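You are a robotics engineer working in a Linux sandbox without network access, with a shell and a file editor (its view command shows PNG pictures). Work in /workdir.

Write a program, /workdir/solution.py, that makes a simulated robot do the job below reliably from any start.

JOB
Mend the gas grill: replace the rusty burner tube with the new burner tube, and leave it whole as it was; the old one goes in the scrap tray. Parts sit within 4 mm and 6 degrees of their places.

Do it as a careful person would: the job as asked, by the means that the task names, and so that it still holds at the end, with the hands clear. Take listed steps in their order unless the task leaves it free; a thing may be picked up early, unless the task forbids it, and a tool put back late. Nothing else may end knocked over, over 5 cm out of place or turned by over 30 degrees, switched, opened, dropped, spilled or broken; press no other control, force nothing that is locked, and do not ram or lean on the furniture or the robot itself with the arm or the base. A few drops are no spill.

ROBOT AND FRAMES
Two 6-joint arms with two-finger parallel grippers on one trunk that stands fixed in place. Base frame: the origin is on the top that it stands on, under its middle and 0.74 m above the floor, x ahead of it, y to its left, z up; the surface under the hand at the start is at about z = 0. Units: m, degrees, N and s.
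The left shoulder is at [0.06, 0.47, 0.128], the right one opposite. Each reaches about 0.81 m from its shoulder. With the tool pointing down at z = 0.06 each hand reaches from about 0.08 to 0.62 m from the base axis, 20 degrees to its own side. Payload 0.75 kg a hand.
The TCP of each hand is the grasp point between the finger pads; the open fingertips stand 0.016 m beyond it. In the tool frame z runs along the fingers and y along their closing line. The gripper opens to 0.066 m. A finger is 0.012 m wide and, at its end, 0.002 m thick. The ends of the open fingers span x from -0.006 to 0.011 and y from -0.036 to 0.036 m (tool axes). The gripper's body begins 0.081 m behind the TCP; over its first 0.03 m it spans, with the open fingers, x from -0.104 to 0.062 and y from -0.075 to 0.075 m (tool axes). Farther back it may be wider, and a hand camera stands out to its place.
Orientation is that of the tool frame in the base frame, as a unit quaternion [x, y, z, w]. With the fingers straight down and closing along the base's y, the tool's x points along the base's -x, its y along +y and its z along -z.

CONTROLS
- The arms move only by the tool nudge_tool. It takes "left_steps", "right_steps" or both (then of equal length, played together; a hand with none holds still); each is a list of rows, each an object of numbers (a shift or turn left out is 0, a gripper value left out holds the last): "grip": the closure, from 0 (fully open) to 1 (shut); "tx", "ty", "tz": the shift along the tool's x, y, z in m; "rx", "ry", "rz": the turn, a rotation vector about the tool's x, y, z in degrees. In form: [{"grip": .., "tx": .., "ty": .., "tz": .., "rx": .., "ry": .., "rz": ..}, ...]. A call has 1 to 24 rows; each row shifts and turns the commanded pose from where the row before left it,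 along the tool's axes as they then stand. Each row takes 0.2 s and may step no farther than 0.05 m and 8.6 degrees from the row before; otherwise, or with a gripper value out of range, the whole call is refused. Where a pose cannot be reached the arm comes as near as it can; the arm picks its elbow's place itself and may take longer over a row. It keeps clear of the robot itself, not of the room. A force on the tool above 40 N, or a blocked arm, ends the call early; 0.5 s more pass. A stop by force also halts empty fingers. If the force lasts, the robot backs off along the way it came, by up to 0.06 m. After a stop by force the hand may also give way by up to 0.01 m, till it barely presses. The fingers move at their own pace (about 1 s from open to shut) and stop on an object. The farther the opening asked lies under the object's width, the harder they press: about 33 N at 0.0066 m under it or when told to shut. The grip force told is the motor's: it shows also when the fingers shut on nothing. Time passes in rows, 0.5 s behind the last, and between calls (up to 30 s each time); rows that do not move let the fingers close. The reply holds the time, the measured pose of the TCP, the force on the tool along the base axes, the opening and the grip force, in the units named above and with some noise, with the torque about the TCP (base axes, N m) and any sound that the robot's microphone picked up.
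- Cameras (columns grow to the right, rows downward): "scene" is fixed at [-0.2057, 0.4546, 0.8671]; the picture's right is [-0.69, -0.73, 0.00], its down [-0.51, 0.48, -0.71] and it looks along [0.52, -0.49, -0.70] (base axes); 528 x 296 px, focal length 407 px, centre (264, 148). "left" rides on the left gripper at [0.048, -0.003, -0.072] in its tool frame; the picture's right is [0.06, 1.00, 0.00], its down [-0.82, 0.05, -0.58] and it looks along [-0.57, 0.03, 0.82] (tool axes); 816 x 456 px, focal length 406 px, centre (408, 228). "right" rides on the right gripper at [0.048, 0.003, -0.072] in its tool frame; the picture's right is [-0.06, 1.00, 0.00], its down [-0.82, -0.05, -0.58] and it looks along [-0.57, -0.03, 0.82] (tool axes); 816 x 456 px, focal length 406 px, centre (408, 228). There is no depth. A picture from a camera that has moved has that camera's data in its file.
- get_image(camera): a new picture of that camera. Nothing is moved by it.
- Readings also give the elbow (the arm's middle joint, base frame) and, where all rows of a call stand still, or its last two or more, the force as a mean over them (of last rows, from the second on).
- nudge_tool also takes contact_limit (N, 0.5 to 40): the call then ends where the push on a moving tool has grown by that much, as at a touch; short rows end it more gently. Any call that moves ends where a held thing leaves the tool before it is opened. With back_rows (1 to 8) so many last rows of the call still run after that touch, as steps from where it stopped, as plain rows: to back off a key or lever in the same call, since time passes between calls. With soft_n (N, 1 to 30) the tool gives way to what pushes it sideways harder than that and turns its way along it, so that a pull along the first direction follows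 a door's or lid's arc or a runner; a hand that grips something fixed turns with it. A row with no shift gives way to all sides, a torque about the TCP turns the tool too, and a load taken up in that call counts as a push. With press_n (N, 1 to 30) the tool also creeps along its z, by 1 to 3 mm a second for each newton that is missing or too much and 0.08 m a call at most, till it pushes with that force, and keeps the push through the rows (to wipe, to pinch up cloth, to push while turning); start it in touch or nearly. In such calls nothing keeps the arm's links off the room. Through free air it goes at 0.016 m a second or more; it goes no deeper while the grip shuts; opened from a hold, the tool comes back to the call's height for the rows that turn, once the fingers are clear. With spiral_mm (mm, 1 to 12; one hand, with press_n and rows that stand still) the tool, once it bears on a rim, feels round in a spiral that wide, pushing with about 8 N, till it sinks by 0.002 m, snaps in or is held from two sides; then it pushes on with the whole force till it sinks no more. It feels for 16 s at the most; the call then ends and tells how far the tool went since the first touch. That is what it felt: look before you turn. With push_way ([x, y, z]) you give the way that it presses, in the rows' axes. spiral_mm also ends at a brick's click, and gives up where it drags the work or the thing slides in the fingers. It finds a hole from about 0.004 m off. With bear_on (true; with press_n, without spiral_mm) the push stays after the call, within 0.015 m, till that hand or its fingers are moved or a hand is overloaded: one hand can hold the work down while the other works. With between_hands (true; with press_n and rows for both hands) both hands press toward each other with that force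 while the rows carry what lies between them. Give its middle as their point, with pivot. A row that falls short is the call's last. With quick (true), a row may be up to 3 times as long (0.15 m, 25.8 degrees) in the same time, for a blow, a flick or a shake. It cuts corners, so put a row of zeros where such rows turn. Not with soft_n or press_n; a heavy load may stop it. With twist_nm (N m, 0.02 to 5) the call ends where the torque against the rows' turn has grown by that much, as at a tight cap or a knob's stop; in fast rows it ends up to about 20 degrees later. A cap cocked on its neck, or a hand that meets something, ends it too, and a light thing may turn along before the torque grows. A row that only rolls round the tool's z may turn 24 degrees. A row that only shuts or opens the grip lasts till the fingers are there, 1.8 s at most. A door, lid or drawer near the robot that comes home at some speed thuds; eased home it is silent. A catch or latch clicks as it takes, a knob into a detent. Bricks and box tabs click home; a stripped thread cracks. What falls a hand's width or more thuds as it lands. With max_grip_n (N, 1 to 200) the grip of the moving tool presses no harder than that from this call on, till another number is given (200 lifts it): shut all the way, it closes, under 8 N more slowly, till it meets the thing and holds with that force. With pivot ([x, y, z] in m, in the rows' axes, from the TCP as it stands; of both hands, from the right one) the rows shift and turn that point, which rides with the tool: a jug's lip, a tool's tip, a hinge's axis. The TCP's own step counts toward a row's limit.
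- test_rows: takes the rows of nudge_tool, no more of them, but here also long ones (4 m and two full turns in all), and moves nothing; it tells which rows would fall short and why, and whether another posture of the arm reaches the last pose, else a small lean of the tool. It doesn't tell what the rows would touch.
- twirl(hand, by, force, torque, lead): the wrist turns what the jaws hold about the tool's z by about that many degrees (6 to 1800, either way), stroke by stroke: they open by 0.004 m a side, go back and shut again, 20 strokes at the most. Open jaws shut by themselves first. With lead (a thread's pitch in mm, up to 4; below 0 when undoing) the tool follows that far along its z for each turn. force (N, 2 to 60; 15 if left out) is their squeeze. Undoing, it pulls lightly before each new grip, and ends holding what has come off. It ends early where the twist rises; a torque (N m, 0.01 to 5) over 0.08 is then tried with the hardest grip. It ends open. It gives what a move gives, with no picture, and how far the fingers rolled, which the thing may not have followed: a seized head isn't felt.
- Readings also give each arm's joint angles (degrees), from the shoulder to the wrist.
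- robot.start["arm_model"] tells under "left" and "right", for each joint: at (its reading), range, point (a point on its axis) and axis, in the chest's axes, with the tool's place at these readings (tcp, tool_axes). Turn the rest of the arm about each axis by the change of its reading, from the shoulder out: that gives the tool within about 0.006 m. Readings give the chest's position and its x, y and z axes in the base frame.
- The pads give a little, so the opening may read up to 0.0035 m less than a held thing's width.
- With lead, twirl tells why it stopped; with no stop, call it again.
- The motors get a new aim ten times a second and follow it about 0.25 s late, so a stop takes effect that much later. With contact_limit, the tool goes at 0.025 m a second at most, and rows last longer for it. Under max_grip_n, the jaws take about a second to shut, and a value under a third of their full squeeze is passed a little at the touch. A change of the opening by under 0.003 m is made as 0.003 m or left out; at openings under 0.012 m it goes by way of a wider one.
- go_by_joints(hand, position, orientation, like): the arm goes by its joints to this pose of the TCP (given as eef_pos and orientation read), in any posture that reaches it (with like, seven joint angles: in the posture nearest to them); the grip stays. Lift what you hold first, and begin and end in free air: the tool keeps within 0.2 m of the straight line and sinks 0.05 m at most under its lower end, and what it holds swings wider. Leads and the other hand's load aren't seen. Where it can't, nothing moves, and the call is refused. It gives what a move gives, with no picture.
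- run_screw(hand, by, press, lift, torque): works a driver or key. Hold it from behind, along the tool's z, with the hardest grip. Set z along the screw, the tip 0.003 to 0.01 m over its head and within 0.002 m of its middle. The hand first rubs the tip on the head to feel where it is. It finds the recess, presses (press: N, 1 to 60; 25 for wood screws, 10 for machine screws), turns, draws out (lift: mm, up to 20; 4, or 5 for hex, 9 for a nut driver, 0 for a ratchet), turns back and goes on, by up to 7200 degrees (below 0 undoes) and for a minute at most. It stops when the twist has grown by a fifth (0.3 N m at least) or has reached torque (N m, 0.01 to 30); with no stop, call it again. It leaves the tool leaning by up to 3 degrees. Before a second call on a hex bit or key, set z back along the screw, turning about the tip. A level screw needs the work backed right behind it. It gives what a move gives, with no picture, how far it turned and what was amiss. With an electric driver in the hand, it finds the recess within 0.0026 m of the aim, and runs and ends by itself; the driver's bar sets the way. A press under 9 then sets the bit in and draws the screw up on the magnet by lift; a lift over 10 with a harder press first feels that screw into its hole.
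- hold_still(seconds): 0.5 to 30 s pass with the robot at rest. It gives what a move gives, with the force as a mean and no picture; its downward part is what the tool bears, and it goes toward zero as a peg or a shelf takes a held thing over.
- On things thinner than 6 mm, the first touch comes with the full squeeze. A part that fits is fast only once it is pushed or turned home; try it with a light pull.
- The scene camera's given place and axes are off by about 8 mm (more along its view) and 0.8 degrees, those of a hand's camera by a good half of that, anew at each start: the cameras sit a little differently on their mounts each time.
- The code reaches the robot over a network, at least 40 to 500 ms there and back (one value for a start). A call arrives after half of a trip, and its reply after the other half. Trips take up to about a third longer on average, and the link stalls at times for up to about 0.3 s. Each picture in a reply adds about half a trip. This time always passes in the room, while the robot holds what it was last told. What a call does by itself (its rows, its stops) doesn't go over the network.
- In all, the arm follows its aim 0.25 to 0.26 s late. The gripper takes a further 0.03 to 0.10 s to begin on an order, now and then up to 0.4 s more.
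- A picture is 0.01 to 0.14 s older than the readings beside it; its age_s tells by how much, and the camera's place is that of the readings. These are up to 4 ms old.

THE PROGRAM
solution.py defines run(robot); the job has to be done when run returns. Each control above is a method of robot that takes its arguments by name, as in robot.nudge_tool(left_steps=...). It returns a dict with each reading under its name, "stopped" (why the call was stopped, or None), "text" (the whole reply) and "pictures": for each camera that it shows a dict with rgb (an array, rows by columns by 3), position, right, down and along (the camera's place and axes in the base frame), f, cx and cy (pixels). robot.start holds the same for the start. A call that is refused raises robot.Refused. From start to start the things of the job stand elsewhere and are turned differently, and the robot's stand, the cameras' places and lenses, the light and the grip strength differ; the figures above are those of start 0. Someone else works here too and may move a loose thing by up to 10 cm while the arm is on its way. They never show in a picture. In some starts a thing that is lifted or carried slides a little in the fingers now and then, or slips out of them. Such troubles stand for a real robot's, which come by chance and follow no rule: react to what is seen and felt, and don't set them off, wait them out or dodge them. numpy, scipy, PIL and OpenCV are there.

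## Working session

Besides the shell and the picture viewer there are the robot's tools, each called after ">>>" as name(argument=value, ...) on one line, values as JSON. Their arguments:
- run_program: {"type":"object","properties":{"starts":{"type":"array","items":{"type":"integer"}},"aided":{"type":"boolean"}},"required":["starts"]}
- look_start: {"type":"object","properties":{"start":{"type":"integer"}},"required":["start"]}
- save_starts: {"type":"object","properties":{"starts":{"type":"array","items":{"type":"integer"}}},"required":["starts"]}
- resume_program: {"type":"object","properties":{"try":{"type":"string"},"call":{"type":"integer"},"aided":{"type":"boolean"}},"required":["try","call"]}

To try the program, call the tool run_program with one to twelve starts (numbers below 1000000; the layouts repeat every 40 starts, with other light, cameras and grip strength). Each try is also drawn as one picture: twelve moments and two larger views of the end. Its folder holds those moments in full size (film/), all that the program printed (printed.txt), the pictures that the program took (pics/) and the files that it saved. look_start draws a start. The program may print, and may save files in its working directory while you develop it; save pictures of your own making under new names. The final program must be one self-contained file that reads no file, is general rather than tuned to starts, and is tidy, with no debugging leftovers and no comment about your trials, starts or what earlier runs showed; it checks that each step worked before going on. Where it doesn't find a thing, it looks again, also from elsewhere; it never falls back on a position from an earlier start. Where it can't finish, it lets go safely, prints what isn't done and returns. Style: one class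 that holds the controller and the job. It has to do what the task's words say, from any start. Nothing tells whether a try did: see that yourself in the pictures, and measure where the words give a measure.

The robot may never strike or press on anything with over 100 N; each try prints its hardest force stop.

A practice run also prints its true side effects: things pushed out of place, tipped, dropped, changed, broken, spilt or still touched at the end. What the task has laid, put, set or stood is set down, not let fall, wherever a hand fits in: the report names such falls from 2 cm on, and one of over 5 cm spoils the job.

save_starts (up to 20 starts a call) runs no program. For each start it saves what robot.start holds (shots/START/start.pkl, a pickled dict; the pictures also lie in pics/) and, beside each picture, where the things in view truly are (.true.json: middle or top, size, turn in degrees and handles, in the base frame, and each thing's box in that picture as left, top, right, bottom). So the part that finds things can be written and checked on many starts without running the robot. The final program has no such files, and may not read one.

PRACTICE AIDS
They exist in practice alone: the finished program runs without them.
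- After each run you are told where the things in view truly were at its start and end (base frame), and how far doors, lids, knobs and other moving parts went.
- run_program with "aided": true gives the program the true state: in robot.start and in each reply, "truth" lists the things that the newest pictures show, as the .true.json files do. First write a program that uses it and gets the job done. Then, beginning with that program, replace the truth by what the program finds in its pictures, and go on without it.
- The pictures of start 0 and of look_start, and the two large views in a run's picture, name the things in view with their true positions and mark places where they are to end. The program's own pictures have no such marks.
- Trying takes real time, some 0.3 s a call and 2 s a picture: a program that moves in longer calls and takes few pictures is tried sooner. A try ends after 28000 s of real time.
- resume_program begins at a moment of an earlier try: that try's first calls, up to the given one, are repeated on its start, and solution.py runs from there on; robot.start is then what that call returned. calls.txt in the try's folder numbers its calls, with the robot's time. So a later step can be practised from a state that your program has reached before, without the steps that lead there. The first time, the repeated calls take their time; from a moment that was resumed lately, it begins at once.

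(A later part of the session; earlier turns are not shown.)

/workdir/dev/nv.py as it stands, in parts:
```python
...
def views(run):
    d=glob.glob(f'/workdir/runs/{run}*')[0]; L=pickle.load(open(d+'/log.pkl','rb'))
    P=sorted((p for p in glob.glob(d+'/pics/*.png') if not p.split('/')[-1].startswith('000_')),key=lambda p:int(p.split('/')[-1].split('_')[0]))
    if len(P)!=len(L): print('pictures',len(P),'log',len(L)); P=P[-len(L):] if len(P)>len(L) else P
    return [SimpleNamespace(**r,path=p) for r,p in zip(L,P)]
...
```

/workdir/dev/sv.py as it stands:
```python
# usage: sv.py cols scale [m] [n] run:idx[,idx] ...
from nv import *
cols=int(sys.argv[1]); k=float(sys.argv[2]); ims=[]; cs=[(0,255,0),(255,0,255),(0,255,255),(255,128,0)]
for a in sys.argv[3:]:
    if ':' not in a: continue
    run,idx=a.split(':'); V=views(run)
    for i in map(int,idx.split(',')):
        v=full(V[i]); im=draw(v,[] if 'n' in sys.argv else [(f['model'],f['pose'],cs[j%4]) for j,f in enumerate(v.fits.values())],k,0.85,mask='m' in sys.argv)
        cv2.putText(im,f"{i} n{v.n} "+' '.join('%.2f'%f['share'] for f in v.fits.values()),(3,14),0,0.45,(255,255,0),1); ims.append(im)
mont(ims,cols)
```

```bash
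cd /workdir && cut -c1-220 runs/017_start13/printed.txt | grep -v "lies_at" | sed -n 8,150p
```

```text
[72 v18]   settle 4 [-0.1 -0.8  0.9] 0.07
[74 v19]  in hand 0.74/59 op 0.0484 slide [-0.3  0.8  0.5  0.  -0.1 -0.2] at [-0.9 -1.9  0.5 -0.3 -0.6 -0.3] F [-1.   1.   5.3] TRUE err [0.5 9.6 0.5] yaw -0 tilt 0
[78 v19]   settle 2 [-0.3 -0.7 -0.3] 0.26
[79 v20]  in hand 0.72/57 op 0.0484 slide [-0.5 -0.2  0.3  0.3 -0.1  0.2] at [ 1.1 -1.9 39.8  0.1 -0.   0.1] F [ 2.8 -2.1 -3.5] TRUE err [ 1.7 10.   1.3] yaw 1 tilt 0
[83 v21]  in hand 0.75/60 op 0.0484 slide [ 0.7  0.1 -0.1 -0.1  0.1  0.1] at (0.356 0.453 0.145 yaw -45 tilt 1.3) F [ 2.4  0.  -2.3] TRUE err [-5.7  7.3 -0.4] yaw 1 tilt 1
[86 v22]  in hand 0.73/58 op 0.0484 slide [ 0.7 -0.   0.   0.1  0.3  0. ] at (0.359 0.452 0.014 yaw -45 tilt 0.9) F [ 0.6  0.3 -1.7] TRUE err [-5.9  6.3 -0.4] yaw 1 tilt 1
[88 v22]   touch miss [ 1.8 -1.   2.1] F [-3.1  0.  11.8]
[89 v22]   touch miss [0.  0.  0.1] F [-2.3  0.6  4.4]
[94 v23] recognise grate True 0.93/141 (0.361 0.454 0.000 yaw -45 tilt 0.5) [-1.1 -0.4  5.  -0.1  0.8  0.1] TRUE err [-5.2  6.3  0.1] yaw 1 tilt 0
[94 v23] PLAN heat shield table -> table left 1.3 (+90 p14 r0 y-1) (0.135 0.200 0.000 yaw 165 tilt 0.0)
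[98 v24] recognise heat shield True 0.93/114 (0.412 0.071 0.076 yaw -126 tilt 0.3) [ 0.7 -0.3  0.7 -0.2  0.3  0.1] TRUE err [-0.2  8.2  0.7] yaw 0 tilt 0
[104 v25]   settle 3 [ 0.9  0.9 -0.6] 0.35
[105 v25]   settle 1 [-0.   0.7 -0.2] 0.34
[107 v26]  in hand 0.88/119 op 0.0558 slide [-0.7  1.   1.6  0.2 -0.5  0.1] at [ 0.8  0.4  0.5 -0.1  0.   0.1] F [-1.7  2.   3.9] TRUE err [0.2 6.8 0.5] yaw 0 tilt 0
[110 v26]   settle 1 [ 0.3  0.7 -1.7] 0.33
[111 v27]  in hand 0.89/121 op 0.0558 slide [ 0.  -0.1  0.1 -0.  -0.  -0. ] at [-0.2 -0.9 69.1 -0.3  0.  -0.2] F [ 4.7 -3.6 -1.3] TRUE err [0.8 7.4 0.6] yaw 1 tilt 0
[115 v28]  in hand 0.79/106 op 0.0558 slide [-0.   0.1 -0.1  0.1  0.1 -0. ] at (0.134 0.201 0.142 yaw 165 tilt 0.9) F [-0.9  2.5 -2.2] TRUE err [-1.6  4.8  1.2] yaw 1 tilt 1
[118 v29]  in hand 0.86/116 op 0.0558 slide [-0.  -0.1  0.  -0.1 -0.1  0. ] at (0.137 0.200 0.017 yaw 165 tilt 0.2) F [ 0.5  0.3 -0.4] TRUE err [-2.2  4.2  1.3] yaw 0 tilt 0
[120 v29]   touch miss [ 0.3 -2.8  7.7] F [-0.3 15.1 34.5]
[121 v29]   touch miss [-0.3 -1.1  2.7] F [ 1.2 -0.6 -4.3]
[125 v30] recognise heat shield True 0.92/75 (0.133 0.197 0.002 yaw 165 tilt 0.1) [ 2.4  0.3  1.4 -0.9 -0.2 -0.3] TRUE err [-1.1  5.2  2.2] yaw 1 tilt 0
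[125 v30] PLAN rusty tube tray -> table left 4.2 (+90 p15 r-7 y-0) (0.195 -0.055 0.000 yaw 180 tilt 0.0)
[125 v30] PLAN rusty tube tray -> table left 4.2 (+90 p15 r-7 y-0) (0.195 -0.055 0.000 yaw 180 tilt 0.0)
[129 v31] recognise rusty tube True 0.88/142 (0.414 0.069 0.046 yaw -126 tilt 0.5) [ 0.6 -1.1  0.2 -0.5 -0.1 -0. ] TRUE err [-0.5  8.4  1.2] yaw 0 tilt 0
[134 v32]   settle 2 [ 0.2 -0.   0.4] 0.26
[140 v32]   settle 6 [ 0.1 -0.8  2.1] 0.31
[142 v33]  in hand 0.73/104 op 0.0211 slide [ 0.8 -7.4 -0.4  0.1 -0.5 -0.1] at [ 2.1 -8.2 -0.2 -0.5 -0.4 -0.3] F [ 0.1 -2.2  4.7] TRUE err [-6.1 11.4  0.8] yaw 1 tilt 0
[145 v33]   settle 1 [0.2 0.9 1.4] 0.13
[146 v34]  in hand 0.72/107 op 0.0211 slide [-0.  -0.   0.   0.1  0.1 -0.1] at [  0.3  -5.6 101.6   0.2   0.1  -0.1] F [ 2.8 -2.5 -1.9] TRUE err [-6.7 12.6  1.4] yaw 1 tilt 0
[149 v35]  in hand 0.75/113 op 0.0208 slide [-0.2  0.4 -0.3  0.3  0.8 -0.1] at (0.193 -0.051 0.144 yaw 180 tilt 1.5) F [-1.4  4.5 -1.7] TRUE err [ 2.  13.6  1.8] yaw 1 tilt 1
[152 v36]  in hand 0.75/114 op 0.0208 slide [ 0.1 -0.2  0.1 -0.1 -0.4 -0.1] at (0.193 -0.055 0.013 yaw 180 tilt 0.6) F [ 0.9 -1.5 -1.8] TRUE err [ 0.9 12.3  2.5] yaw 1 tilt 0
[154 v36]   touch miss [ 1. -4.  9.] F [-0.7  2.1 14. ]
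[155 v36]   touch miss [ 0.1 -0.   0.1] F [-0.5  1.2 -0.4]
[159 v37] recognise rusty tube True 0.93/111 (0.195 -0.065 0.003 yaw 180 tilt 0.7) [ 0.5  5.9  1.3 -1.4 -0.4 -0.4] TRUE err [1.6 6.7 3.3] yaw 1 tilt 0
[159 v37] PLAN rusty tube tray -> tray right 0.3 (-90 p15 r0 y-0) (0.365 -0.373 0.004 yaw 91 tilt 0.5)
[165 v38] recognise rusty tube True 0.92/115 (0.196 -0.062 0.000 yaw 179 tilt 0.7) [-0.5 -2.9 -3.3  0.1  1.  -0.5] TRUE err [1.8 9.6 0.1] yaw 0 tilt 0
[171 v39]   settle 3 [-0.9 -0.1 -0. ] 0.16
[175 v39]   settle 4 [-0.7  0.5  0. ] 0.22
[177 v40]  in hand 0.87/151 op 0.0208 slide [ 0.7  0.6 -0.4  0.3  0.4 -0.1] at (0.197 -0.064 -0.000 yaw 179 tilt 0.8) F [-0.2  0.1 -0.4] TRUE err [ 3.6  7.4 -0.2] yaw 0 tilt 0
[180 v40]   settle 1 [-0.7 -0.7  0.2] 0.28
[181 v41]  in hand 0.90/155 op 0.0208 slide [-0.2 -0.1 -0.1  0.   0.4 -0.1] at (0.196 -0.060 0.146 yaw 179 tilt 1.3) F [-0.8  0.2 -2.8] TRUE err [2.2 8.6 0.9] yaw 0 tilt 1
[184 v42]  in hand 0.89/154 op 0.0208 slide [ 0.2 -0.1 -0.1  0.  -0.5 -0. ] at (0.364 -0.372 0.143 yaw 91 tilt 2.5) F [ 1.   0.8 -0.9] TRUE err [8.7 6.5 4.2] yaw -0 tilt 3
[184 v42]  tray_stays False 0.89/154 0.76/16 0.00
[184 v42] PLAN rusty tube table -> table right 0.2 (-90 p15 r0 y-0) (0.405 -0.520 0.000 yaw 105 tilt 0.0)
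[187 v43]  in hand 0.91/158 op 0.0208 slide [-0.1 -0.1 -0.1  0.   0.3 -0.1] at (0.408 -0.517 0.144 yaw 104 tilt 0.6) F [-2.   0.4 -2.2] TRUE err [11.5  3.5  4.7] yaw 0 tilt 1
[190 v44]  in hand 0.92/159 op 0.0208 slide [ 0.1  0.1  0.   0.1 -0.4  0. ] at (0.406 -0.521 0.016 yaw 105 tilt 0.1) F [ 0.8 -0.2  0.4] TRUE err [12.3  2.8  2.4] yaw -0 tilt 1
[192 v44]   touch miss [5.  1.4 9. ] F [-4.1 -0.8 17.2]
[193 v44]   touch miss [0.3 0.1 1.5] F [ 3.  -0.1 -1.9]
[197 v45] recognise rusty tube True 0.93/100 (0.411 -0.517 0.004 yaw 106 tilt 1.2) [ 1.6 -1.3  1.7  0.3  0.   0.3] TRUE err [13.   5.2  3.7] yaw 1 tilt 0
[200 v46] recognise scrap tray True 0.91/69 (0.365 -0.374 -0.001 yaw 91 tilt 0.9) [-0.4 -0.5 -0.5 -0.5 -0.3 -0.3] TRUE err [15.  11.2 -0.8] yaw 1 tilt 0
[200 v46] PLAN rusty tube tray -> tray right 0.0 (-90 p0 r0 y-0) (0.365 -0.374 0.003 yaw 91 tilt 0.9)
[203 v47] recognise rusty tube True 0.96/154 (0.410 -0.516 0.004 yaw 106 tilt 0.7) [ 1.   0.9 -0.2  0.5 -0.2  0.1] TRUE err [12.   5.9  3.5] yaw 1 tilt 0
[208 v48]   settle 2 [0.5 0.4 0.5] 0.07
[211 v48]   settle 3 [ 0.1  0.9 -0.7] 0.20
[213 v49]  in hand 0.92/160 op 0.0208 slide [ 0.8  0.1 -0.6  0.3  0.3 -0.4] at (0.409 -0.516 0.002 yaw 105 tilt 0.7) F [ 3.4 -0.2  0.4] TRUE err [12.1  3.5  1.9] yaw 0 tilt 0
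[216 v49]   settle 1 [-0.6  0.2  0.7] 0.28
[217 v50]  in hand 0.93/160 op 0.0208 slide [-0.1 -0.2 -0.2 -0.1  0.3 -0. ] at (0.413 -0.515 0.146 yaw 105 tilt 0.9) F [ 0.2 -0.6 -3.8] TRUE err [10.9  4.8  2.4] yaw 0 tilt 0
[220 v51]  in hand 0.93/162 op 0.0208 slide [ 0.1  0.1  0.1  0.1 -0.2  0. ] at (0.369 -0.373 0.147 yaw 90 tilt 1.3) F [ 2.3  1.  -0.6] TRUE err [9.5 6.7 3.4] yaw 0 tilt 1
[220 v51]  tray_stays False 0.93/162 0.87/17 0.00
[220 v51] PLAN rusty tube table -> table right 0.0 (-90 p0 r0 y-0) (0.360 -0.520 0.000 yaw 90 tilt 0.0)
[223 v52]  in hand 0.92/160 op 0.0208 slide [ 0.  -0.  -0.1 -0.  -0.1  0. ] at (0.363 -0.518 0.147 yaw 90 tilt 0.2) F [ 2.2  0.3 -0.7] TRUE err [11.4  3.6  3.2] yaw 0 tilt 1
[226 v53]  in hand 0.93/160 op 0.0208 slide [ 0.   0.1  0.1  0.1 -0.   0. ] at (0.362 -0.519 0.015 yaw 90 tilt 0.1) F [0.7 0.2 0.3] TRUE err [12.8  3.6  2.5] yaw -0 tilt 1
[228 v53]   touch miss [ 2.5 -0.3  5.9] F [-7.1  1.1 25.5]
[229 v53]   touch miss [0.1 0.1 0.2] F [ 0.6 -0.4 -1.7]
[234 v54] recognise rusty tube True 0.94/153 (0.363 -0.518 0.003 yaw 90 tilt 0.9) [ 2.6 -0.6  4.4 -0.3  0.2  0.2] TRUE err [13.   5.4  3.3] yaw 0 tilt 0
[237 v55] recognise scrap tray True 0.95/69 (0.363 -0.374 0.000 yaw 90 tilt 0.9) [-0.4  2.1  1.  -0.4  1.3 -0.1] TRUE err [12.8 11.1  0.1] yaw 0 tilt 0
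[237 v55] PLAN rusty tube tray -> tray right 0.0 (-90 p0 r0 y-0) (0.363 -0.374 0.004 yaw 90 tilt 0.9)
[240 v56] recognise rusty tube True 0.95/155 (0.363 -0.518 0.004 yaw 90 tilt 0.8) [-0.3  0.1  0.2  0.1 -0.2  0.1] TRUE err [12.9  5.   3.6] yaw 0 tilt 0
[245 v57]   settle 2 [ 0.3  0.5 -0.2] 0.13
[247 v57]   settle 2 [0.6 0.3 0.8] 0.30
[249 v58]  in hand 0.94/169 op 0.0211 slide [ 0.3  0.3 -0.3  0.2  0.2 -0. ] at (0.362 -0.519 0.002 yaw 90 tilt 0.7) F [ 2.2 -0.6 -0.1] TRUE err [12.3  3.2  2. ] yaw 0 tilt 0
[253 v58]   settle 2 [ 0.9 -0.2  1.2] 0.37
[254 v59]  in hand 0.93/168 op 0.0211 slide [ 0.1 -0.1 -0.2 -0.1 -0.2  0. ] at (0.368 -0.518 0.147 yaw 90 tilt 1.2) F [ 2.4 -0.2 -0.7] TRUE err [11.6  3.6  3. ] yaw 1 tilt 0
[257 v60]  in hand 0.93/168 op 0.0211 slide [-0.   0.   0.1  0.   0.1 -0. ] at (0.367 -0.377 0.144 yaw 90 tilt 1.6) F [-2.8 -1.4 -2. ] TRUE err [8.9 6.7 2.4] yaw 0 tilt 2
[257 v60]  tray_stays True 0.93/168 0.92/18 1.00
[260 v61]  in hand 0.92/167 op 0.0211 slide [-0.1  0.   0.   0.   0.2 -0. ] at (0.364 -0.373 0.022 yaw 90 tilt 1.1) F [1.  0.1 0.1] TRUE err [9.9 6.4 1.5] yaw 0 tilt 1
[262 v61]   touch miss [3.  0.9 8.1] F [-6.9 -2.  23.8]
[263 v61]   touch miss [0.3 0.1 0.1] F [ 2.3 -0.1 -1.3]
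[267 v62] recognise rusty tube True 0.93/145 (0.367 -0.371 0.006 yaw 91 tilt 1.1) [ 1.8 -0.6  0.6  0.7 -0.4  0.2] TRUE err [10.6  7.9  1.9] yaw 1 tilt 0
[270 v63] recognise scrap tray True 0.92/72 (0.365 -0.373 0.000 yaw 90 tilt 0.9) [ 0.5 -2.4  0.2 -0.1 -0.1  0.1] TRUE err [13.2 11.6  0.4] yaw 0 tilt 0
[270 v63] PLAN new tube seat -> table right 4.3 (+90 p0 r0 y0) (0.195 -0.070 0.000 yaw -165 tilt 0.0)
[273 v64] recognise new tube True 0.82/142 (0.287 -0.205 0.003 yaw -64 tilt 0.6) [ 2.6  0.2  1.6 -1.  -0.6 -0.2] TRUE err [5.3 9.3 2.6] yaw 0 tilt 0
[278 v65]   settle 2 [-0.7  0.2 -0.2] 0.15
[280 v65]   settle 2 [0.7 0.1 0. ] 0.12
[282 v66]  in hand 0.85/155 op 0.0211 slide [ 0.1  0.1 -0.7 -0.1 -0.  -0. ] at (0.288 -0.206 0.001 yaw -64 tilt 0.3) F [2.2 2.5 0.1] TRUE err [6.9 7.4 0.6] yaw -0 tilt 0
[287 v66]   settle 3 [-0.6  0.5  0.5] 0.12
[288 v67]  in hand 0.86/156 op 0.0211 slide [ 0.1  0.2 -0.2  0.3 -0.1 -0. ] at (0.284 -0.207 0.146 yaw -64 tilt 0.7) F [-0.7 -0.7 -0.9] TRUE err [5.  8.3 2.2] yaw -0 tilt 0
[292 v68]  in hand 0.83/150 op 0.0211 slide [-0.1 -0.   0.1 -0.   0.4 -0. ] at (0.195 -0.066 0.145 yaw -165 tilt 0.7) F [-1.5 -3.8 -1. ] TRUE err [ 2.1  7.4 -0.5] yaw -0 tilt 1
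[295 v69]  in hand 0.84/153 op 0.0211 slide [ 0.1 -0.1  0.1 -0.  -0.4  0. ] at (0.195 -0.069 0.017 yaw -165 tilt 0.1) F [ 0.3  0.3 -0.4] TRUE err [ 3.5  6.6 -1.3] yaw -0 tilt 0
[297 v69]   touch miss [0.3 0.6 5.8] F [-1.7 -3.2 14.6]
[298 v69]   touch miss [-0.1  0.1 -0. ] F [-0.3  1.   2. ]
[303 v70] recognise new tube True 0.91/161 (0.194 -0.068 0.000 yaw -164 tilt 0.5) [ 1.  -1.4  1.5 -0.2 -0.3  0.3] TRUE err [2.1 7.7 0.3] yaw 1 tilt 0
[303 v70] PLAN new tube seat -> seat left 1.5 (+90 p15 r-7 y-0) (0.408 0.072 0.046 yaw -126 tilt 0.6)
[309 v71] recognise new tube True 0.92/131 (0.194 -0.070 0.002 yaw -164 tilt 0.4) [0.2 2.  2.3 0.1 0.3 0.2] TRUE err [2.4 5.7 2.5] yaw 1 tilt 0
[314 v72]   settle 2 [-0.4 -0.5  1.4] 0.29
[316 v72]   settle 2 [-0.6  0.1  0.3] 0.22
[318 v73]  in hand 0.74/103 op 0.0211 slide [ 0.4 -0.5  0.5 -0.8 -0.2 -0.7] at (0.193 -0.071 0.003 yaw -164 tilt 0.9) F [0.1 0.1 3.7] TRUE err [1.  5.2 2.6] yaw 1 tilt 0
[321 v73]   settle 1 [-1.  -0.5 -0.3] 0.18
[322 v74]  in hand 0.72/101 op 0.0211 slide [-0.1  0.2 -0.1  0.3  0.3 -0.1] at (0.190 -0.067 0.146 yaw -165 tilt 0.7) F [-1.1  5.  -2.9] TRUE err [1.7 5.5 2.9] yaw 0 tilt 0
[325 v75]  in hand 0.69/95 op 0.0208 slide [ 0.1 -0.1  0.1  0.  -0.2 -0. ] at [ 2.8 -6.1 99.3 -0.  -1.3 -0.3] F [-2.6  3.6 -2.5] TRUE err [-0.4  8.2  1.1] yaw 1 tilt 2
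[325 v75]  grill_stays True 0.69/95 0.77/18 [ 0.   1.  -1.  -0.   0.2  0. ]
[328 v75]   settle 3 [ 0.4 -0.4  1.9] 0.35
[330 v76]  in hand 0.22/26 op 0.0205 slide [-0. -0.  0. -0. -0. -0.] at [ 2.1 -1.5 32.1 -0.4 -0.   0. ] F [-3.8  3.9  2.8] TRUE err [-0.2  7.6  2. ] yaw 3 tilt 14
[337 v76]   settle 7 [-3.7 -1.4  0.2] 0.37
[338 v76]   touch miss [-3.3 -9.9 14.6] F [-12.3   7.   17.9]
[339 v77]  in hand 0.24/30 op 0.0183 slide [-0. -0.  0. -0. -0. -0.] at [11.1  3.1 10.5  1.6 -1.  -0.8] F [-12.3   7.   17.9] TRUE err [ 3.8  3.1 -8.6] yaw 4 tilt 31
[341 v77]   touch miss [ 1.2 -6.7  7.5] F [ 1.9 -6.8  3.7]
[342 v78]  in hand 0.29/30 op 0.0180 slide [-0. -0.  0. -0. -0. -0.] at [ 5.3  5.2  2.5  2.   0.1 -2. ] F [ 1.9 -6.8  3.7] TRUE err [ 4.6  2.4 -9.7] yaw 3 tilt 37
[345 v79]  in hand 0.23/26 op 0.0180 slide [-0. -0.  0. -0. -0. -0.] at [-2.1 10.3 30.   2.7  0.3 -1.4] F [ 0.  -0.1 -3.7] TRUE err [ 4.3  2.5 -9.3] yaw 3 tilt 37
[352 v79]   settle 7 [ 2.7 -0.1  0.9] 0.72
[353 v79]   touch miss [ 0.  -4.3  6.8] F [-0.2 -1.5  6.6]
[354 v80]  in hand 0.32/34 op 0.0180 slide [-0. -0.  0. -0. -0. -0.] at [ 4.2  4.5  3.1  1.2  0.1 -1.3] F [-0.2 -1.5  6.6] TRUE err [  3.9   1.6 -10.1] yaw 4 tilt 37
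[356 v80]   touch miss [ 2.6 -3.8  8.7] F [ 6.7 -9.3 -1.5]
[357 v81]  in hand 0.34/35 op 0.0180 slide [-0. -0.  0. -0. -0. -0.] at [ 2.3  4.3  4.1  1.6 -0.2 -0.6] F [ 6.7 -9.3 -1.5] TRUE err [  3.9   2.3 -10.1] yaw 3 tilt 37
[360 v82]  in hand 0.26/28 op 0.0180 slide [-0. -0.  0. -0. -0. -0.] at [ 2.2  4.1 33.5  1.7  0.3 -0.7] F [ 1.6 -1.6 -4.5] TRUE err [ 3.9  2.5 -9.7] yaw 3 tilt 37
[367 v82]   settle 7 [8.2 1.3 2.6] 1.44
[368 v82]   touch miss [ 6.2 -0.5 12.9] F [ 6.7 -2.4 16.2]
[369 v83]  in hand 0.23/17 op 0.0177 slide [-0. -0.  0. -0. -0. -0.] at [-3.   3.2  9.2  1.6  0.2 -0.2] F [ 6.7 -2.4 16.2] TRUE err [  3.    3.2 -11. ] yaw 8 tilt 38
[371 v83]   touch miss [ 4.8  1.1 13.3] F [ 14.2 -11.    3.6]
[372 v84]  in hand 0.24/32 op 0.0177 slide [-0. -0.  0. -0. -0. -0.] at [-3.2  2.9  8.4  1.3 -0.1  0.1] F [ 14.2 -11.    3.6] TRUE err [  3.    2.5 -11.9] yaw 8 tilt 37
[375 v85]  in hand 0.26/23 op 0.0177 slide [-0. -0.  0. -0. -0. -0.] at [ 0.8 -1.8 33.8  0.2  0.7 -1.4] F [ 2.8 -2.2 -4.7] TRUE err [  3.2   2.8 -10.4] yaw 7 tilt 37
[382 v85]   settle 7 [-1.9 -0.3 -1.3] 0.60
[383 v85]   touch miss [-1.9 -0.1 13.3] F [-8.7 10.2 19.3]
[384 v86]  in hand 0.21/26 op 0.0177 slide [-0. -0.  0. -0. -0. -0.] at [ 4.1 -1.4  9.2  0.5 -0.3 -0.3] F [-8.7 10.2 19.3] TRUE err [  3.4   2.1 -12.9] yaw 10 tilt 36
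[386 v86]   touch miss [-1.9 -2.9 11.8] F [ 3.6 -4.6  5.9]
[387 v87]  in hand 0.19/21 op 0.0170 slide [-0. -0.  0. -0. -0. -0.] at [ 4.1  0.2  7.   1.  -0.2 -0.3] F [ 3.6 -4.6  5.9] TRUE err [  4.6   1.2 -15.1] yaw 10 tilt 36
[390 v88]  in hand 0.17/17 op 0.0170 slide [-0. -0.  0. -0. -0. -0.] at [ 0.5  0.7 36.4  1.3 -0.  -0.2] F [ 5.6 -3.6 -5.2] TRUE err [  5.4   0.9 -12.8] yaw -1 tilt 36
[397 v88]   settle 7 [ 0.4 -0.1  0.8] 0.50
[398 v88]   touch miss [-1.5 -2.7 13.5] F [-3.3  4.  16.7]
[399 v89]  in hand 0.21/26 op 0.0170 slide [-0. -0.  0. -0. -0. -0.] at [ 1.8  0.1  9.4  0.9 -0.1 -0.9] F [-3.3  4.  16.7] TRUE err [  3.9   1.1 -14.8] yaw 6 tilt 37
[401 v89]   touch miss [-1.3 -2.3  6.2] F [ 7.  -9.1 -6.3]
[402 v90]  in hand 0.25/28 op 0.0170 slide [-0. -0.  0. -0. -0. -0.] at [ 3.   0.2  1.1  0.8 -0.  -0.9] F [ 7.  -9.1 -6.3] TRUE err [  4.2   1.  -14. ] yaw 2 tilt 37
[404 v90] fit_in False
[405 v90] PLAN new tube table -> table left 1.9 (+90 p15 r-7 y-0) (0.525 0.590 0.000 yaw 30 tilt 0.0)
[408 v91]  in hand 0.16/16 op 0.0158 slide [-0. -0.  0. -0. -0. -0.] at (0.526 0.585 0.137 yaw 30 tilt 1.8) F [-4.7 -1.3 -1.7] TRUE err [ -9.8  19.5 -18.6] yaw -48 tilt 76
[411 v92]  in hand 0.14/14 op 0.0158 slide [-0. -0.  0. -0. -0. -0.] at (0.524 0.593 0.015 yaw 30 tilt 0.5) F [ 0.2  1.8 -0.7] TRUE err [ -9.5  19.5 -17.9] yaw -46 tilt 74
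[413 v92]   touch miss [1.1 2.2 4.7] F [-1.6  0.7  6.6]
[414 v92]   touch miss [0.2 0.  0.2] F [-0.2  0.5  1.4]
[419 v93] recognise new tube False 0.25/30   
[423 v94] recognise new tube False 0.35/95   
[426 v95] recognise new tube False 0.33/74   
[430 v96] recognise new tube False 0.42/69   
[435 v97] recognise new tube False 0.00/0   
```

```bash
cd /workdir && cut -c1-220 runs/017_start3/printed.txt | grep -v "lies_at" | awk '/PLAN rusty/{f=1} f' | head -75
```

```text
[129 v31] PLAN rusty tube tray -> tray right 0.2 (+90 p7 r0 y0) (0.344 -0.357 0.007 yaw -81 tilt 1.5)
[129 v31] PLAN rusty tube tray -> tray right 0.2 (+90 p7 r0 y0) (0.344 -0.357 0.007 yaw -81 tilt 1.5)
[133 v32] recognise rusty tube True 0.87/143 (0.245 -0.018 0.046 yaw -89 tilt 0.5) [ 0.  -0.7  0.1 -0.5  0.1 -0.1] TRUE err [-5.5 -0.6  1.1] yaw -0 tilt 0
[138 v33]   settle 2 [ 0.5 -0.1 -0.8] 0.32
[139 v33]   settle 1 [-0.1 -0.4  0.5] 0.29
[141 v34]  in hand 0.78/138 op 0.0202 slide [ 0.3  0.   2.6 -0.2  0.   0.3] at [ 0.2  0.1 -0.7 -0.2  0.2  0. ] F [-0.4  0.4  4.7] TRUE err [-4.8  0.3  0.3] yaw -0 tilt 0
[144 v34]   settle 1 [ 0.4  0.  -1.6] 0.35
[145 v35]  in hand 0.74/131 op 0.0202 slide [ 0.2 -0.2  0.2 -0.2 -0.6  0. ] at [-0.1 -4.1 99.3 -0.2 -1.   0.1] F [ 0.7  1.7 -3.1] TRUE err [-4.6 -0.9  0.6] yaw 0 tilt 0
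[149 v36]  in hand 0.80/142 op 0.0202 slide [-0.   0.6 -0.5  0.4  0.2  0. ] at (0.337 -0.359 0.145 yaw -81 tilt 3.3) F [ 1.6  0.5 -1. ] TRUE err [-2.  -0.5  0.1] yaw -0 tilt 3
[149 v36]  tray_stays False 0.80/142 0.82/16 0.00
[149 v36] PLAN rusty tube table -> table right 1.2 (+90 p7 r0 y0) (0.360 -0.220 0.000 yaw -75 tilt 0.0)
[152 v37]  in hand 0.77/136 op 0.0202 slide [ 0.1  0.1 -0.1  0.1 -0.4 -0. ] at (0.357 -0.222 0.144 yaw -75 tilt 1.1) F [-2.2 -1.3 -1.6] TRUE err [-3.5  0.3 -0.1] yaw 0 tilt 1
[155 v38]  in hand 0.74/138 op 0.0202 slide [-0.   8.   0.1  0.   0.1 -0. ] at (0.369 -0.218 0.016 yaw -75 tilt 0.3) F [0.6 0.1 0.2] TRUE err [ 4.4  2.8 -0.4] yaw 0 tilt 0
[157 v38]   touch miss [3.4 1.2 6.2] F [-1.3 -1.5 17. ]
[158 v38]   touch miss [ 0.  -0.   0.2] F [ 1.2 -2.   1.5]
[162 v39] recognise rusty tube True 0.92/140 (0.355 -0.221 0.000 yaw -75 tilt 0.3) [ 0.1 -8.9  1.2 -1.1 -0.1 -0. ] TRUE err [-3.8 -0.1  0.5] yaw -0 tilt 0
[165 v40] recognise scrap tray True 0.96/70 (0.345 -0.358 0.003 yaw 99 tilt 0.3) [-1.3 -1.1  0.2  0.2  1.7 -0.1] TRUE err [-5.8 -1.1  3.3] yaw 0 tilt 0
[165 v40] PLAN rusty tube tray -> tray right 0.4 (+90 p0 r0 y0) (0.345 -0.358 0.007 yaw -81 tilt 0.3)
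[168 v41] recognise rusty tube True 0.93/163 (0.355 -0.221 0.000 yaw -75 tilt 0.3) [-0.3 -0.  -0.  -0.1 -0.1  0. ] TRUE err [-3.9  0.2  0.4] yaw -0 tilt 0
[173 v42]   settle 2 [ 0.7  0.9 -0.2] 0.17
[177 v42]   settle 4 [-0.1  0.2  0.8] 0.11
[179 v43]  in hand 0.88/155 op 0.0210 slide [-0.4 -0.8  0.4 -0.2 -0.2 -0. ] at (0.355 -0.221 0.000 yaw -75 tilt 0.2) F [ 2.1  1.4 -0.3] TRUE err [-3.7  0.5  0.4] yaw -0 tilt 0
[182 v43]   settle 1 [ 0.6 -0.4  1. ] 0.13
[183 v44]  in hand 0.87/154 op 0.0210 slide [ 0.1  0.3 -0.4  0.2 -0.1  0. ] at (0.353 -0.222 0.147 yaw -75 tilt 0.5) F [ 1.1  0.7 -3.2] TRUE err [-3.5 -0.1  0.1] yaw -0 tilt 0
[186 v45]  in hand 0.86/153 op 0.0210 slide [-0.  -0.1  0.   0.1  0.1  0. ] at (0.340 -0.359 0.147 yaw -81 tilt 0.8) F [2.  1.2 0.2] TRUE err [-2.1  0.3 -0.6] yaw 0 tilt 1
[186 v45]  tray_stays False 0.86/153 0.87/17 0.00
[186 v45] PLAN rusty tube table -> table right 1.2 (+90 p0 r0 y0) (0.360 -0.220 0.000 yaw -75 tilt 0.0)
[189 v46]  in hand 0.87/153 op 0.0210 slide [ 0.1  0.  -0.  -0.  -0.2 -0. ] at (0.357 -0.221 0.143 yaw -75 tilt 0.8) F [-2.6 -2.4 -1.9] TRUE err [-2.8  0.2  0.3] yaw 0 tilt 1
[192 v47]  in hand 0.87/154 op 0.0210 slide [-0.  -0.1  0.1 -0.1  0.1 -0. ] at (0.361 -0.220 0.015 yaw -75 tilt 0.1) F [0.5 0.2 0. ] TRUE err [-3.5  0.2  0. ] yaw -0 tilt 0
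[194 v47]   touch miss [1.4 0.6 6.9] F [-4.5 -2.4 17.3]
[195 v47]   touch miss [ 0.1 -0.1  0.2] F [ 1.3  0.6 -2.9]
[199 v48] recognise rusty tube True 0.92/160 (0.361 -0.220 0.000 yaw -75 tilt 0.4) [ 0.3 -0.7  0.4 -0.8 -0.1  0. ] TRUE err [-3.9  0.3  0.3] yaw -0 tilt 0
[202 v49] recognise scrap tray True 0.96/70 (0.345 -0.358 0.003 yaw 99 tilt 0.5) [ 0.3  0.1 -0.   0.   0.3  0.1] TRUE err [-5.9 -0.8  3.2] yaw 0 tilt 0
[202 v49] PLAN rusty tube tray -> tray right 0.4 (+90 p0 r0 y0) (0.345 -0.358 0.007 yaw -81 tilt 0.5)
[205 v50] recognise rusty tube True 0.92/160 (0.361 -0.220 0.001 yaw -75 tilt 0.4) [-0.1 -0.1  0.3 -0.  -0.2  0. ] TRUE err [-4.   0.5  0.6] yaw -0 tilt 0
[210 v51]   settle 2 [ 0.4 -0.7 -0.8] 0.40
[212 v51]   settle 2 [-0.4  0.  -0.5] 0.16
[214 v52]  in hand 0.88/154 op 0.0210 slide [-0.2 -0.1  0.2 -0.  -0.   0. ] at (0.361 -0.220 0.000 yaw -75 tilt 0.1) F [2.1 2.2 0.2] TRUE err [-3.7  0.4  0.1] yaw -0 tilt 0
[217 v52]   settle 1 [-0.8  0.5  2.2] 0.20
[218 v53]  in hand 0.87/153 op 0.0210 slide [ 0.1  0.3 -0.2  0.4 -0.1  0. ] at (0.357 -0.220 0.148 yaw -75 tilt 0.6) F [ 2.2  1.6 -1.5] TRUE err [-2.7  0.6 -0.2] yaw 0 tilt 0
[221 v54]  in hand 0.88/155 op 0.0210 slide [-0.1  0.  -0.   0.1  0.2  0. ] at (0.342 -0.357 0.147 yaw -81 tilt 0.8) F [ 2.5  0.5 -0.3] TRUE err [-2.4 -0.1  0.3] yaw 0 tilt 1
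[221 v54]  tray_stays False 0.88/155 0.88/18 0.00
[221 v54] PLAN rusty tube table -> table right 1.2 (+90 p0 r0 y0) (0.360 -0.220 0.000 yaw -75 tilt 0.0)
[224 v55]  in hand 0.88/155 op 0.0210 slide [ 0.1 -0.   0.  -0.1 -0.3 -0. ] at (0.356 -0.223 0.143 yaw -75 tilt 1.0) F [-2.6 -1.9 -1.8] TRUE err [-3.5  0.5 -0.5] yaw -0 tilt 1
[227 v56]  in hand 0.88/155 op 0.0210 slide [-0.  -0.1  0.1 -0.   0.1  0. ] at (0.362 -0.218 0.016 yaw -75 tilt 0.1) F [0.2 1.  0.7] TRUE err [-3.4  0.8  0.3] yaw 0 tilt 0
[229 v56]   touch miss [ 0.6 -0.7  4.1] F [-3.8 -2.  14.1]
[230 v56]   touch miss [0.1 0.  0.1] F [-1.  -0.2  7.4]
[235 v57] recognise rusty tube True 0.92/160 (0.360 -0.221 0.000 yaw -75 tilt 0.3) [ 0.  -0.3  3.1 -0.6 -0.2  0.2] TRUE err [-3.5  0.3  0.2] yaw 0 tilt 0
[238 v58] recognise scrap tray True 0.97/70 (0.345 -0.359 0.004 yaw 99 tilt 0.9) [-0.6  0.2  0.5  0.   0.4 -0.1] TRUE err [-6.  -1.3  3.7] yaw 0 tilt 0
[238 v58] PLAN rusty tube tray -> tray right 0.4 (+90 p0 r0 y0) (0.345 -0.358 0.008 yaw -81 tilt 0.9)
[241 v59] recognise rusty tube True 0.92/160 (0.360 -0.221 0.000 yaw -75 tilt 0.4) [-0.1 -0.4  0.3 -0.2  0.   0.1] TRUE err [-3.9  0.3  0.5] yaw 0 tilt 0
[246 v60]   settle 2 [ 0.2 -1.1 -0.2] 0.22
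[247 v60]   settle 1 [ 0.  -0.9  1. ] 0.27
[249 v61]  in hand 0.88/155 op 0.0210 slide [ 0.6 -0.   0.3  0.1  0.2 -0.1] at (0.360 -0.221 0.000 yaw -75 tilt 0.3) F [ 0.1 -1.1  5.1] TRUE err [-3.6  0.5  0. ] yaw 0 tilt 0
[252 v61]   settle 1 [0.  0.4 0.9] 0.22
[253 v62]  in hand 0.87/154 op 0.0210 slide [ 0.1  0.4 -0.3  0.4 -0.1  0. ] at (0.357 -0.222 0.146 yaw -75 tilt 0.3) F [ 0.2  0.2 -2.5] TRUE err [-3.3  0.7  0.2] yaw 0 tilt 0
[256 v63]  in hand 0.88/156 op 0.0210 slide [-0.   0.  -0.   0.1  0.1  0. ] at (0.339 -0.359 0.148 yaw -81 tilt 0.9) F [ 0.4  0.1 -1.7] TRUE err [-2.6 -0.1 -0.4] yaw -0 tilt 1
[256 v63]  tray_stays True 0.88/156 0.88/18 1.00
[259 v64]  in hand 0.86/153 op 0.0210 slide [ 0.  -0.1  0.1 -0.1 -0.2 -0. ] at (0.345 -0.360 0.023 yaw -81 tilt 1.2) F [ 0.1 -0.5  0.2] TRUE err [-1.8  0.7 -0.4] yaw 0 tilt 1
[261 v64]   touch miss [1.6 0.7 3. ] F [-1.3 -1.4 10.5]
[262 v64]   touch miss [-0.1 -0.   0.1] F [0.8 0.2 1.6]
[266 v65] recognise rusty tube True 0.89/155 (0.346 -0.358 0.004 yaw -81 tilt 0.3) [ 0.  -0.5  0.  -0.2  0.7  0.2] TRUE err [-2.8  0.2 -0.3] yaw 0 tilt 0
[269 v66] recognise scrap tray True 0.97/71 (0.345 -0.358 0.004 yaw 99 tilt 1.0) [ 0.2  0.2  0.  -0.1  0.1 -0. ] TRUE err [-6.3 -1.1  3.7] yaw 0 tilt 0
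[269 v66] PLAN new tube seat -> seat right 5.1 (-90 p0 r7 y0) (0.246 -0.018 0.045 yaw -89 tilt 0.3)
[273 v67] recognise new tube True 0.95/156 (0.500 -0.116 0.001 yaw 39 tilt 1.1) [-0.5  1.1  0.4  0.4  0.9  0.2] TRUE err [-4.5  1.2  0.7] yaw 0 tilt 0
[279 v68]   settle 3 [ 0.5 -0.7  0.7] 0.17
[280 v68]   settle 1 [ 0. -0.  1.] 0.33
[282 v69]  in hand 0.93/151 op 0.0207 slide [ 0.2  0.2  1.5  0.2 -0.3  0. ] at (0.501 -0.116 0.000 yaw 39 tilt 0.4) F [-2.  -1.5  2.7] TRUE err [-4.2  1.   0.3] yaw 0 tilt 0
[285 v69]   settle 1 [0.5 1.9 0.9] 0.32
[286 v70]  in hand 0.92/148 op 0.0207 slide [ 0.1 -0.1 -0.2 -0.1 -0.3 -0. ] at (0.506 -0.116 0.149 yaw 39 tilt 8.4) F [ 2.1  1.8 -0.6] TRUE err [-3.9  1.1  0.5] yaw -0 tilt 8
[291 v71]  in hand 0.95/153 op 0.0207 slide [-0.1  0.1  0.1  0.2  0.4 -0. ] at [ -2.   -1.7 102.2   1.4   0.4  -0.3] F [ 0.1 -0.3 -0.2] TRUE err [-4.7 -0.3  0.6] yaw -0 tilt 1
[291 v71]  grill_stays True 0.95/153 0.77/24 [-0.6  0.3 -1.2  0.1  0.1  0.1]
[294 v71]   settle 3 [-0.2  0.2  1.4] 0.17
[296 v72]  in hand 0.92/149 op 0.0207 slide [-0.1 -0.  -0.   0.   0.2  0. ] at [-1.1  0.4 31.3 -0.2  0.3  0.2] F [-0.2  0.5 -0.3] TRUE err [-4.4 -0.8  0.6] yaw 0 tilt 0
[298 v72]   settle 2 [-0.6 -0.3 -0.1] 0.26
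```

```bash
cd /workdir/dev && python sv.py 2 0.9 017_start13:32,33,75,76,77,42 017_start3:37,38
```

```text
(no output)
```

View /workdir/dev/a.png

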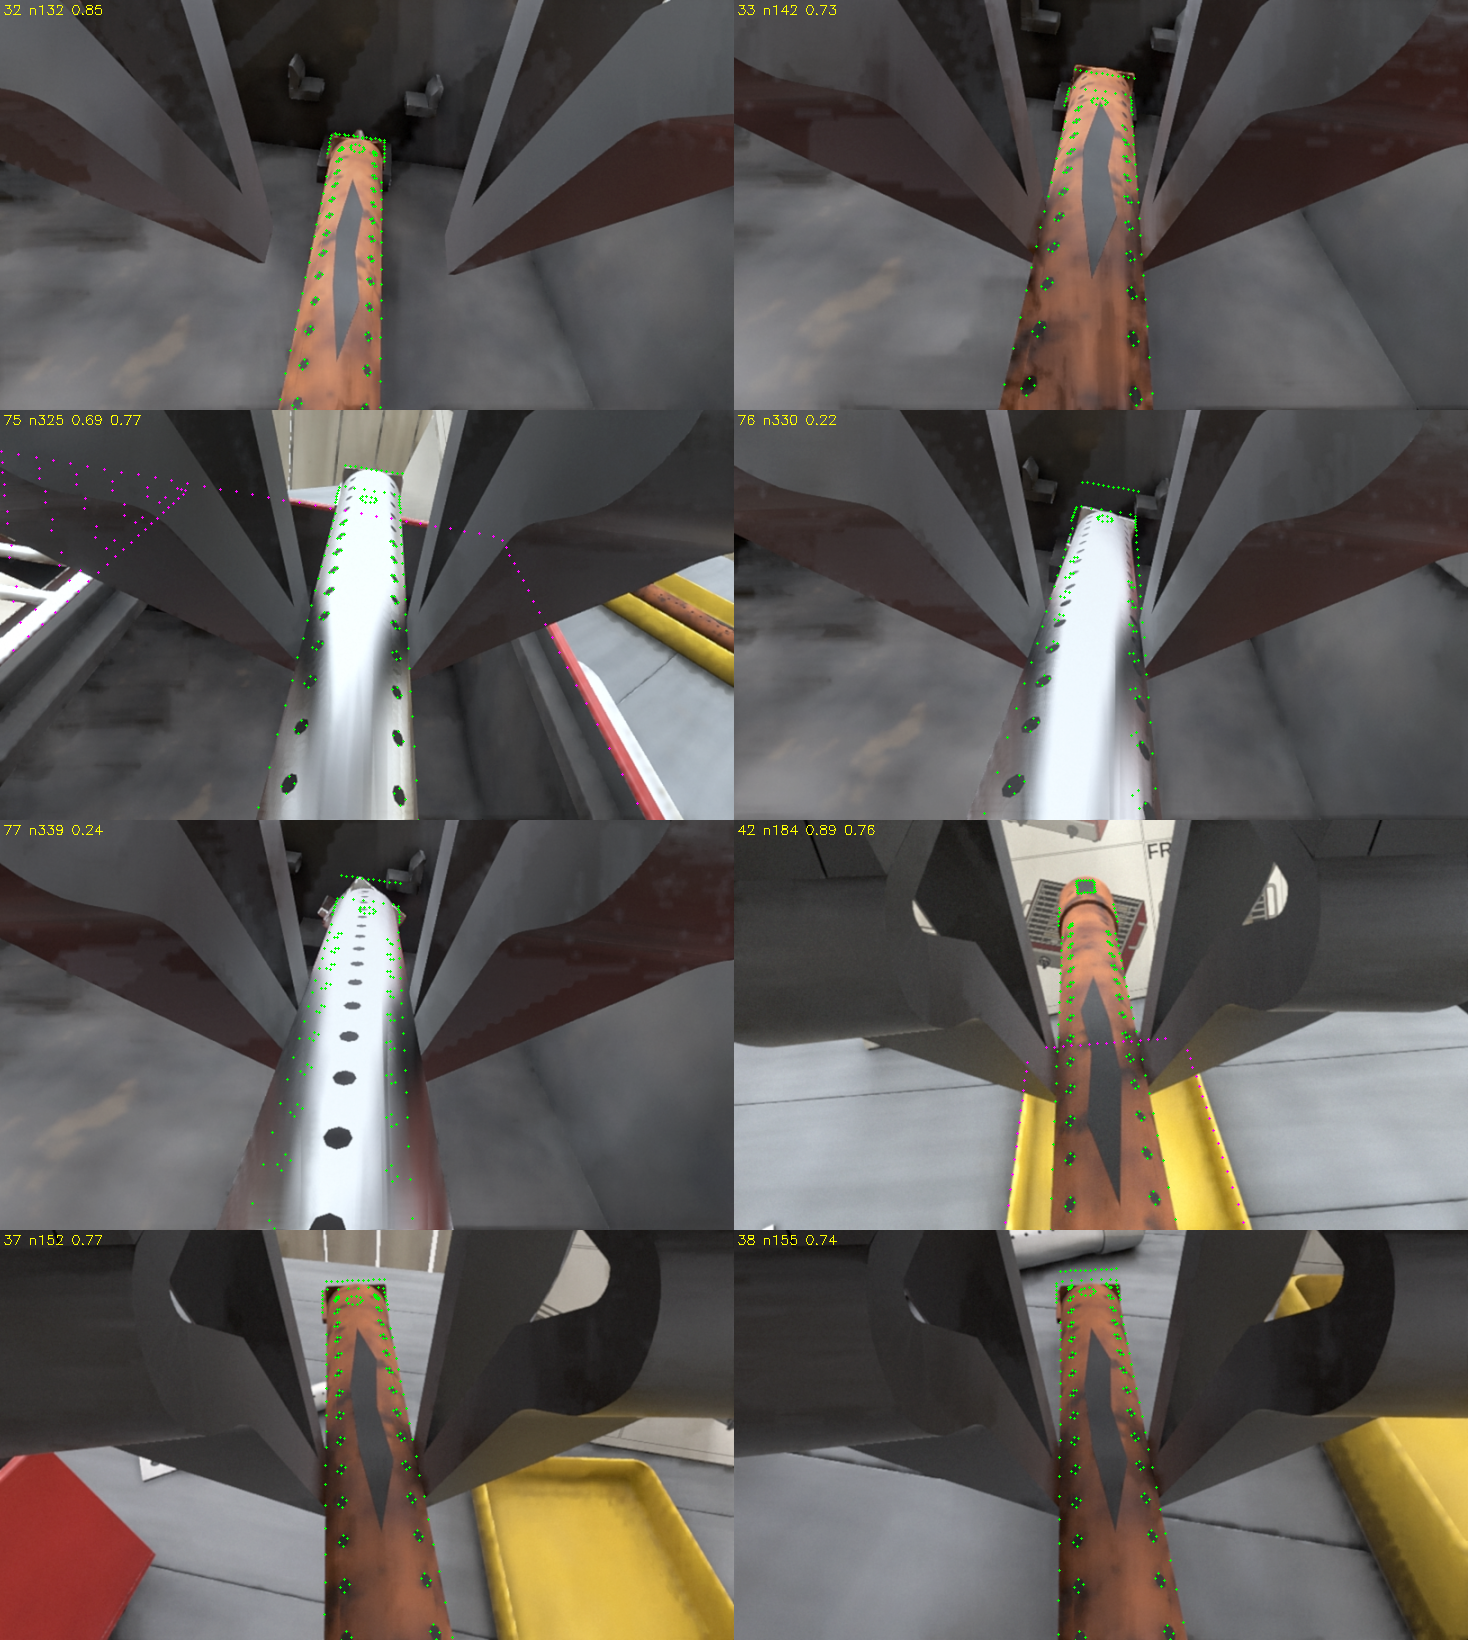

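```bash
cd /workdir/dev && python sv.py 2 0.8 n 017_start13:91,93,94,95 && python - <<'E'
from nv import *
V=views('017_start13')
for i in (91,93,94):
    print([t for t in V[i].truth if t['name']=='burner tube'])
E
ls -la --time-style=full-iso ../runs/017_start3/calls.txt ../runs/017_start13/calls.txt ../runs/016_start3/calls.txt ../solution.py
```

```text
[{'name': 'burner tube', 'centre': [0.536, 0.566, 0.169], 'size': [0.028, 0.218, 0.026], 'yaw': 78.0, 'tilt': 76, 'foot_top_z': [0.12, 0.218]}]
[{'name': 'burner tube', 'centre': [0.54, 0.579, 0.013], 'size': [0.028, 0.218, 0.026], 'yaw': -149.0, 'tilt': 99, 'foot_top_z': [-0.003, 0.029]}]
[{'name': 'burner tube', 'centre': [0.54, 0.579, 0.013], 'size': [0.028, 0.218, 0.026], 'yaw': -149.0, 'tilt': 99, 'foot_top_z': [-0.003, 0.029]}]
-rw-r--r-- 1 agent agent  9584 1970-01-01 00:00:00.000000000 +0000 ../runs/016_start3/calls.txt
-rw-r--r-- 1 agent agent 10269 1970-01-01 00:00:00.000000000 +0000 ../runs/017_start13/calls.txt
-rw-r--r-- 1 agent agent  8909 1970-01-01 00:00:00.000000000 +0000 ../runs/017_start3/calls.txt
-rw-r--r-- 1 agent agent 69088 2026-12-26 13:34:39.694974826 +0000 ../solution.py
```

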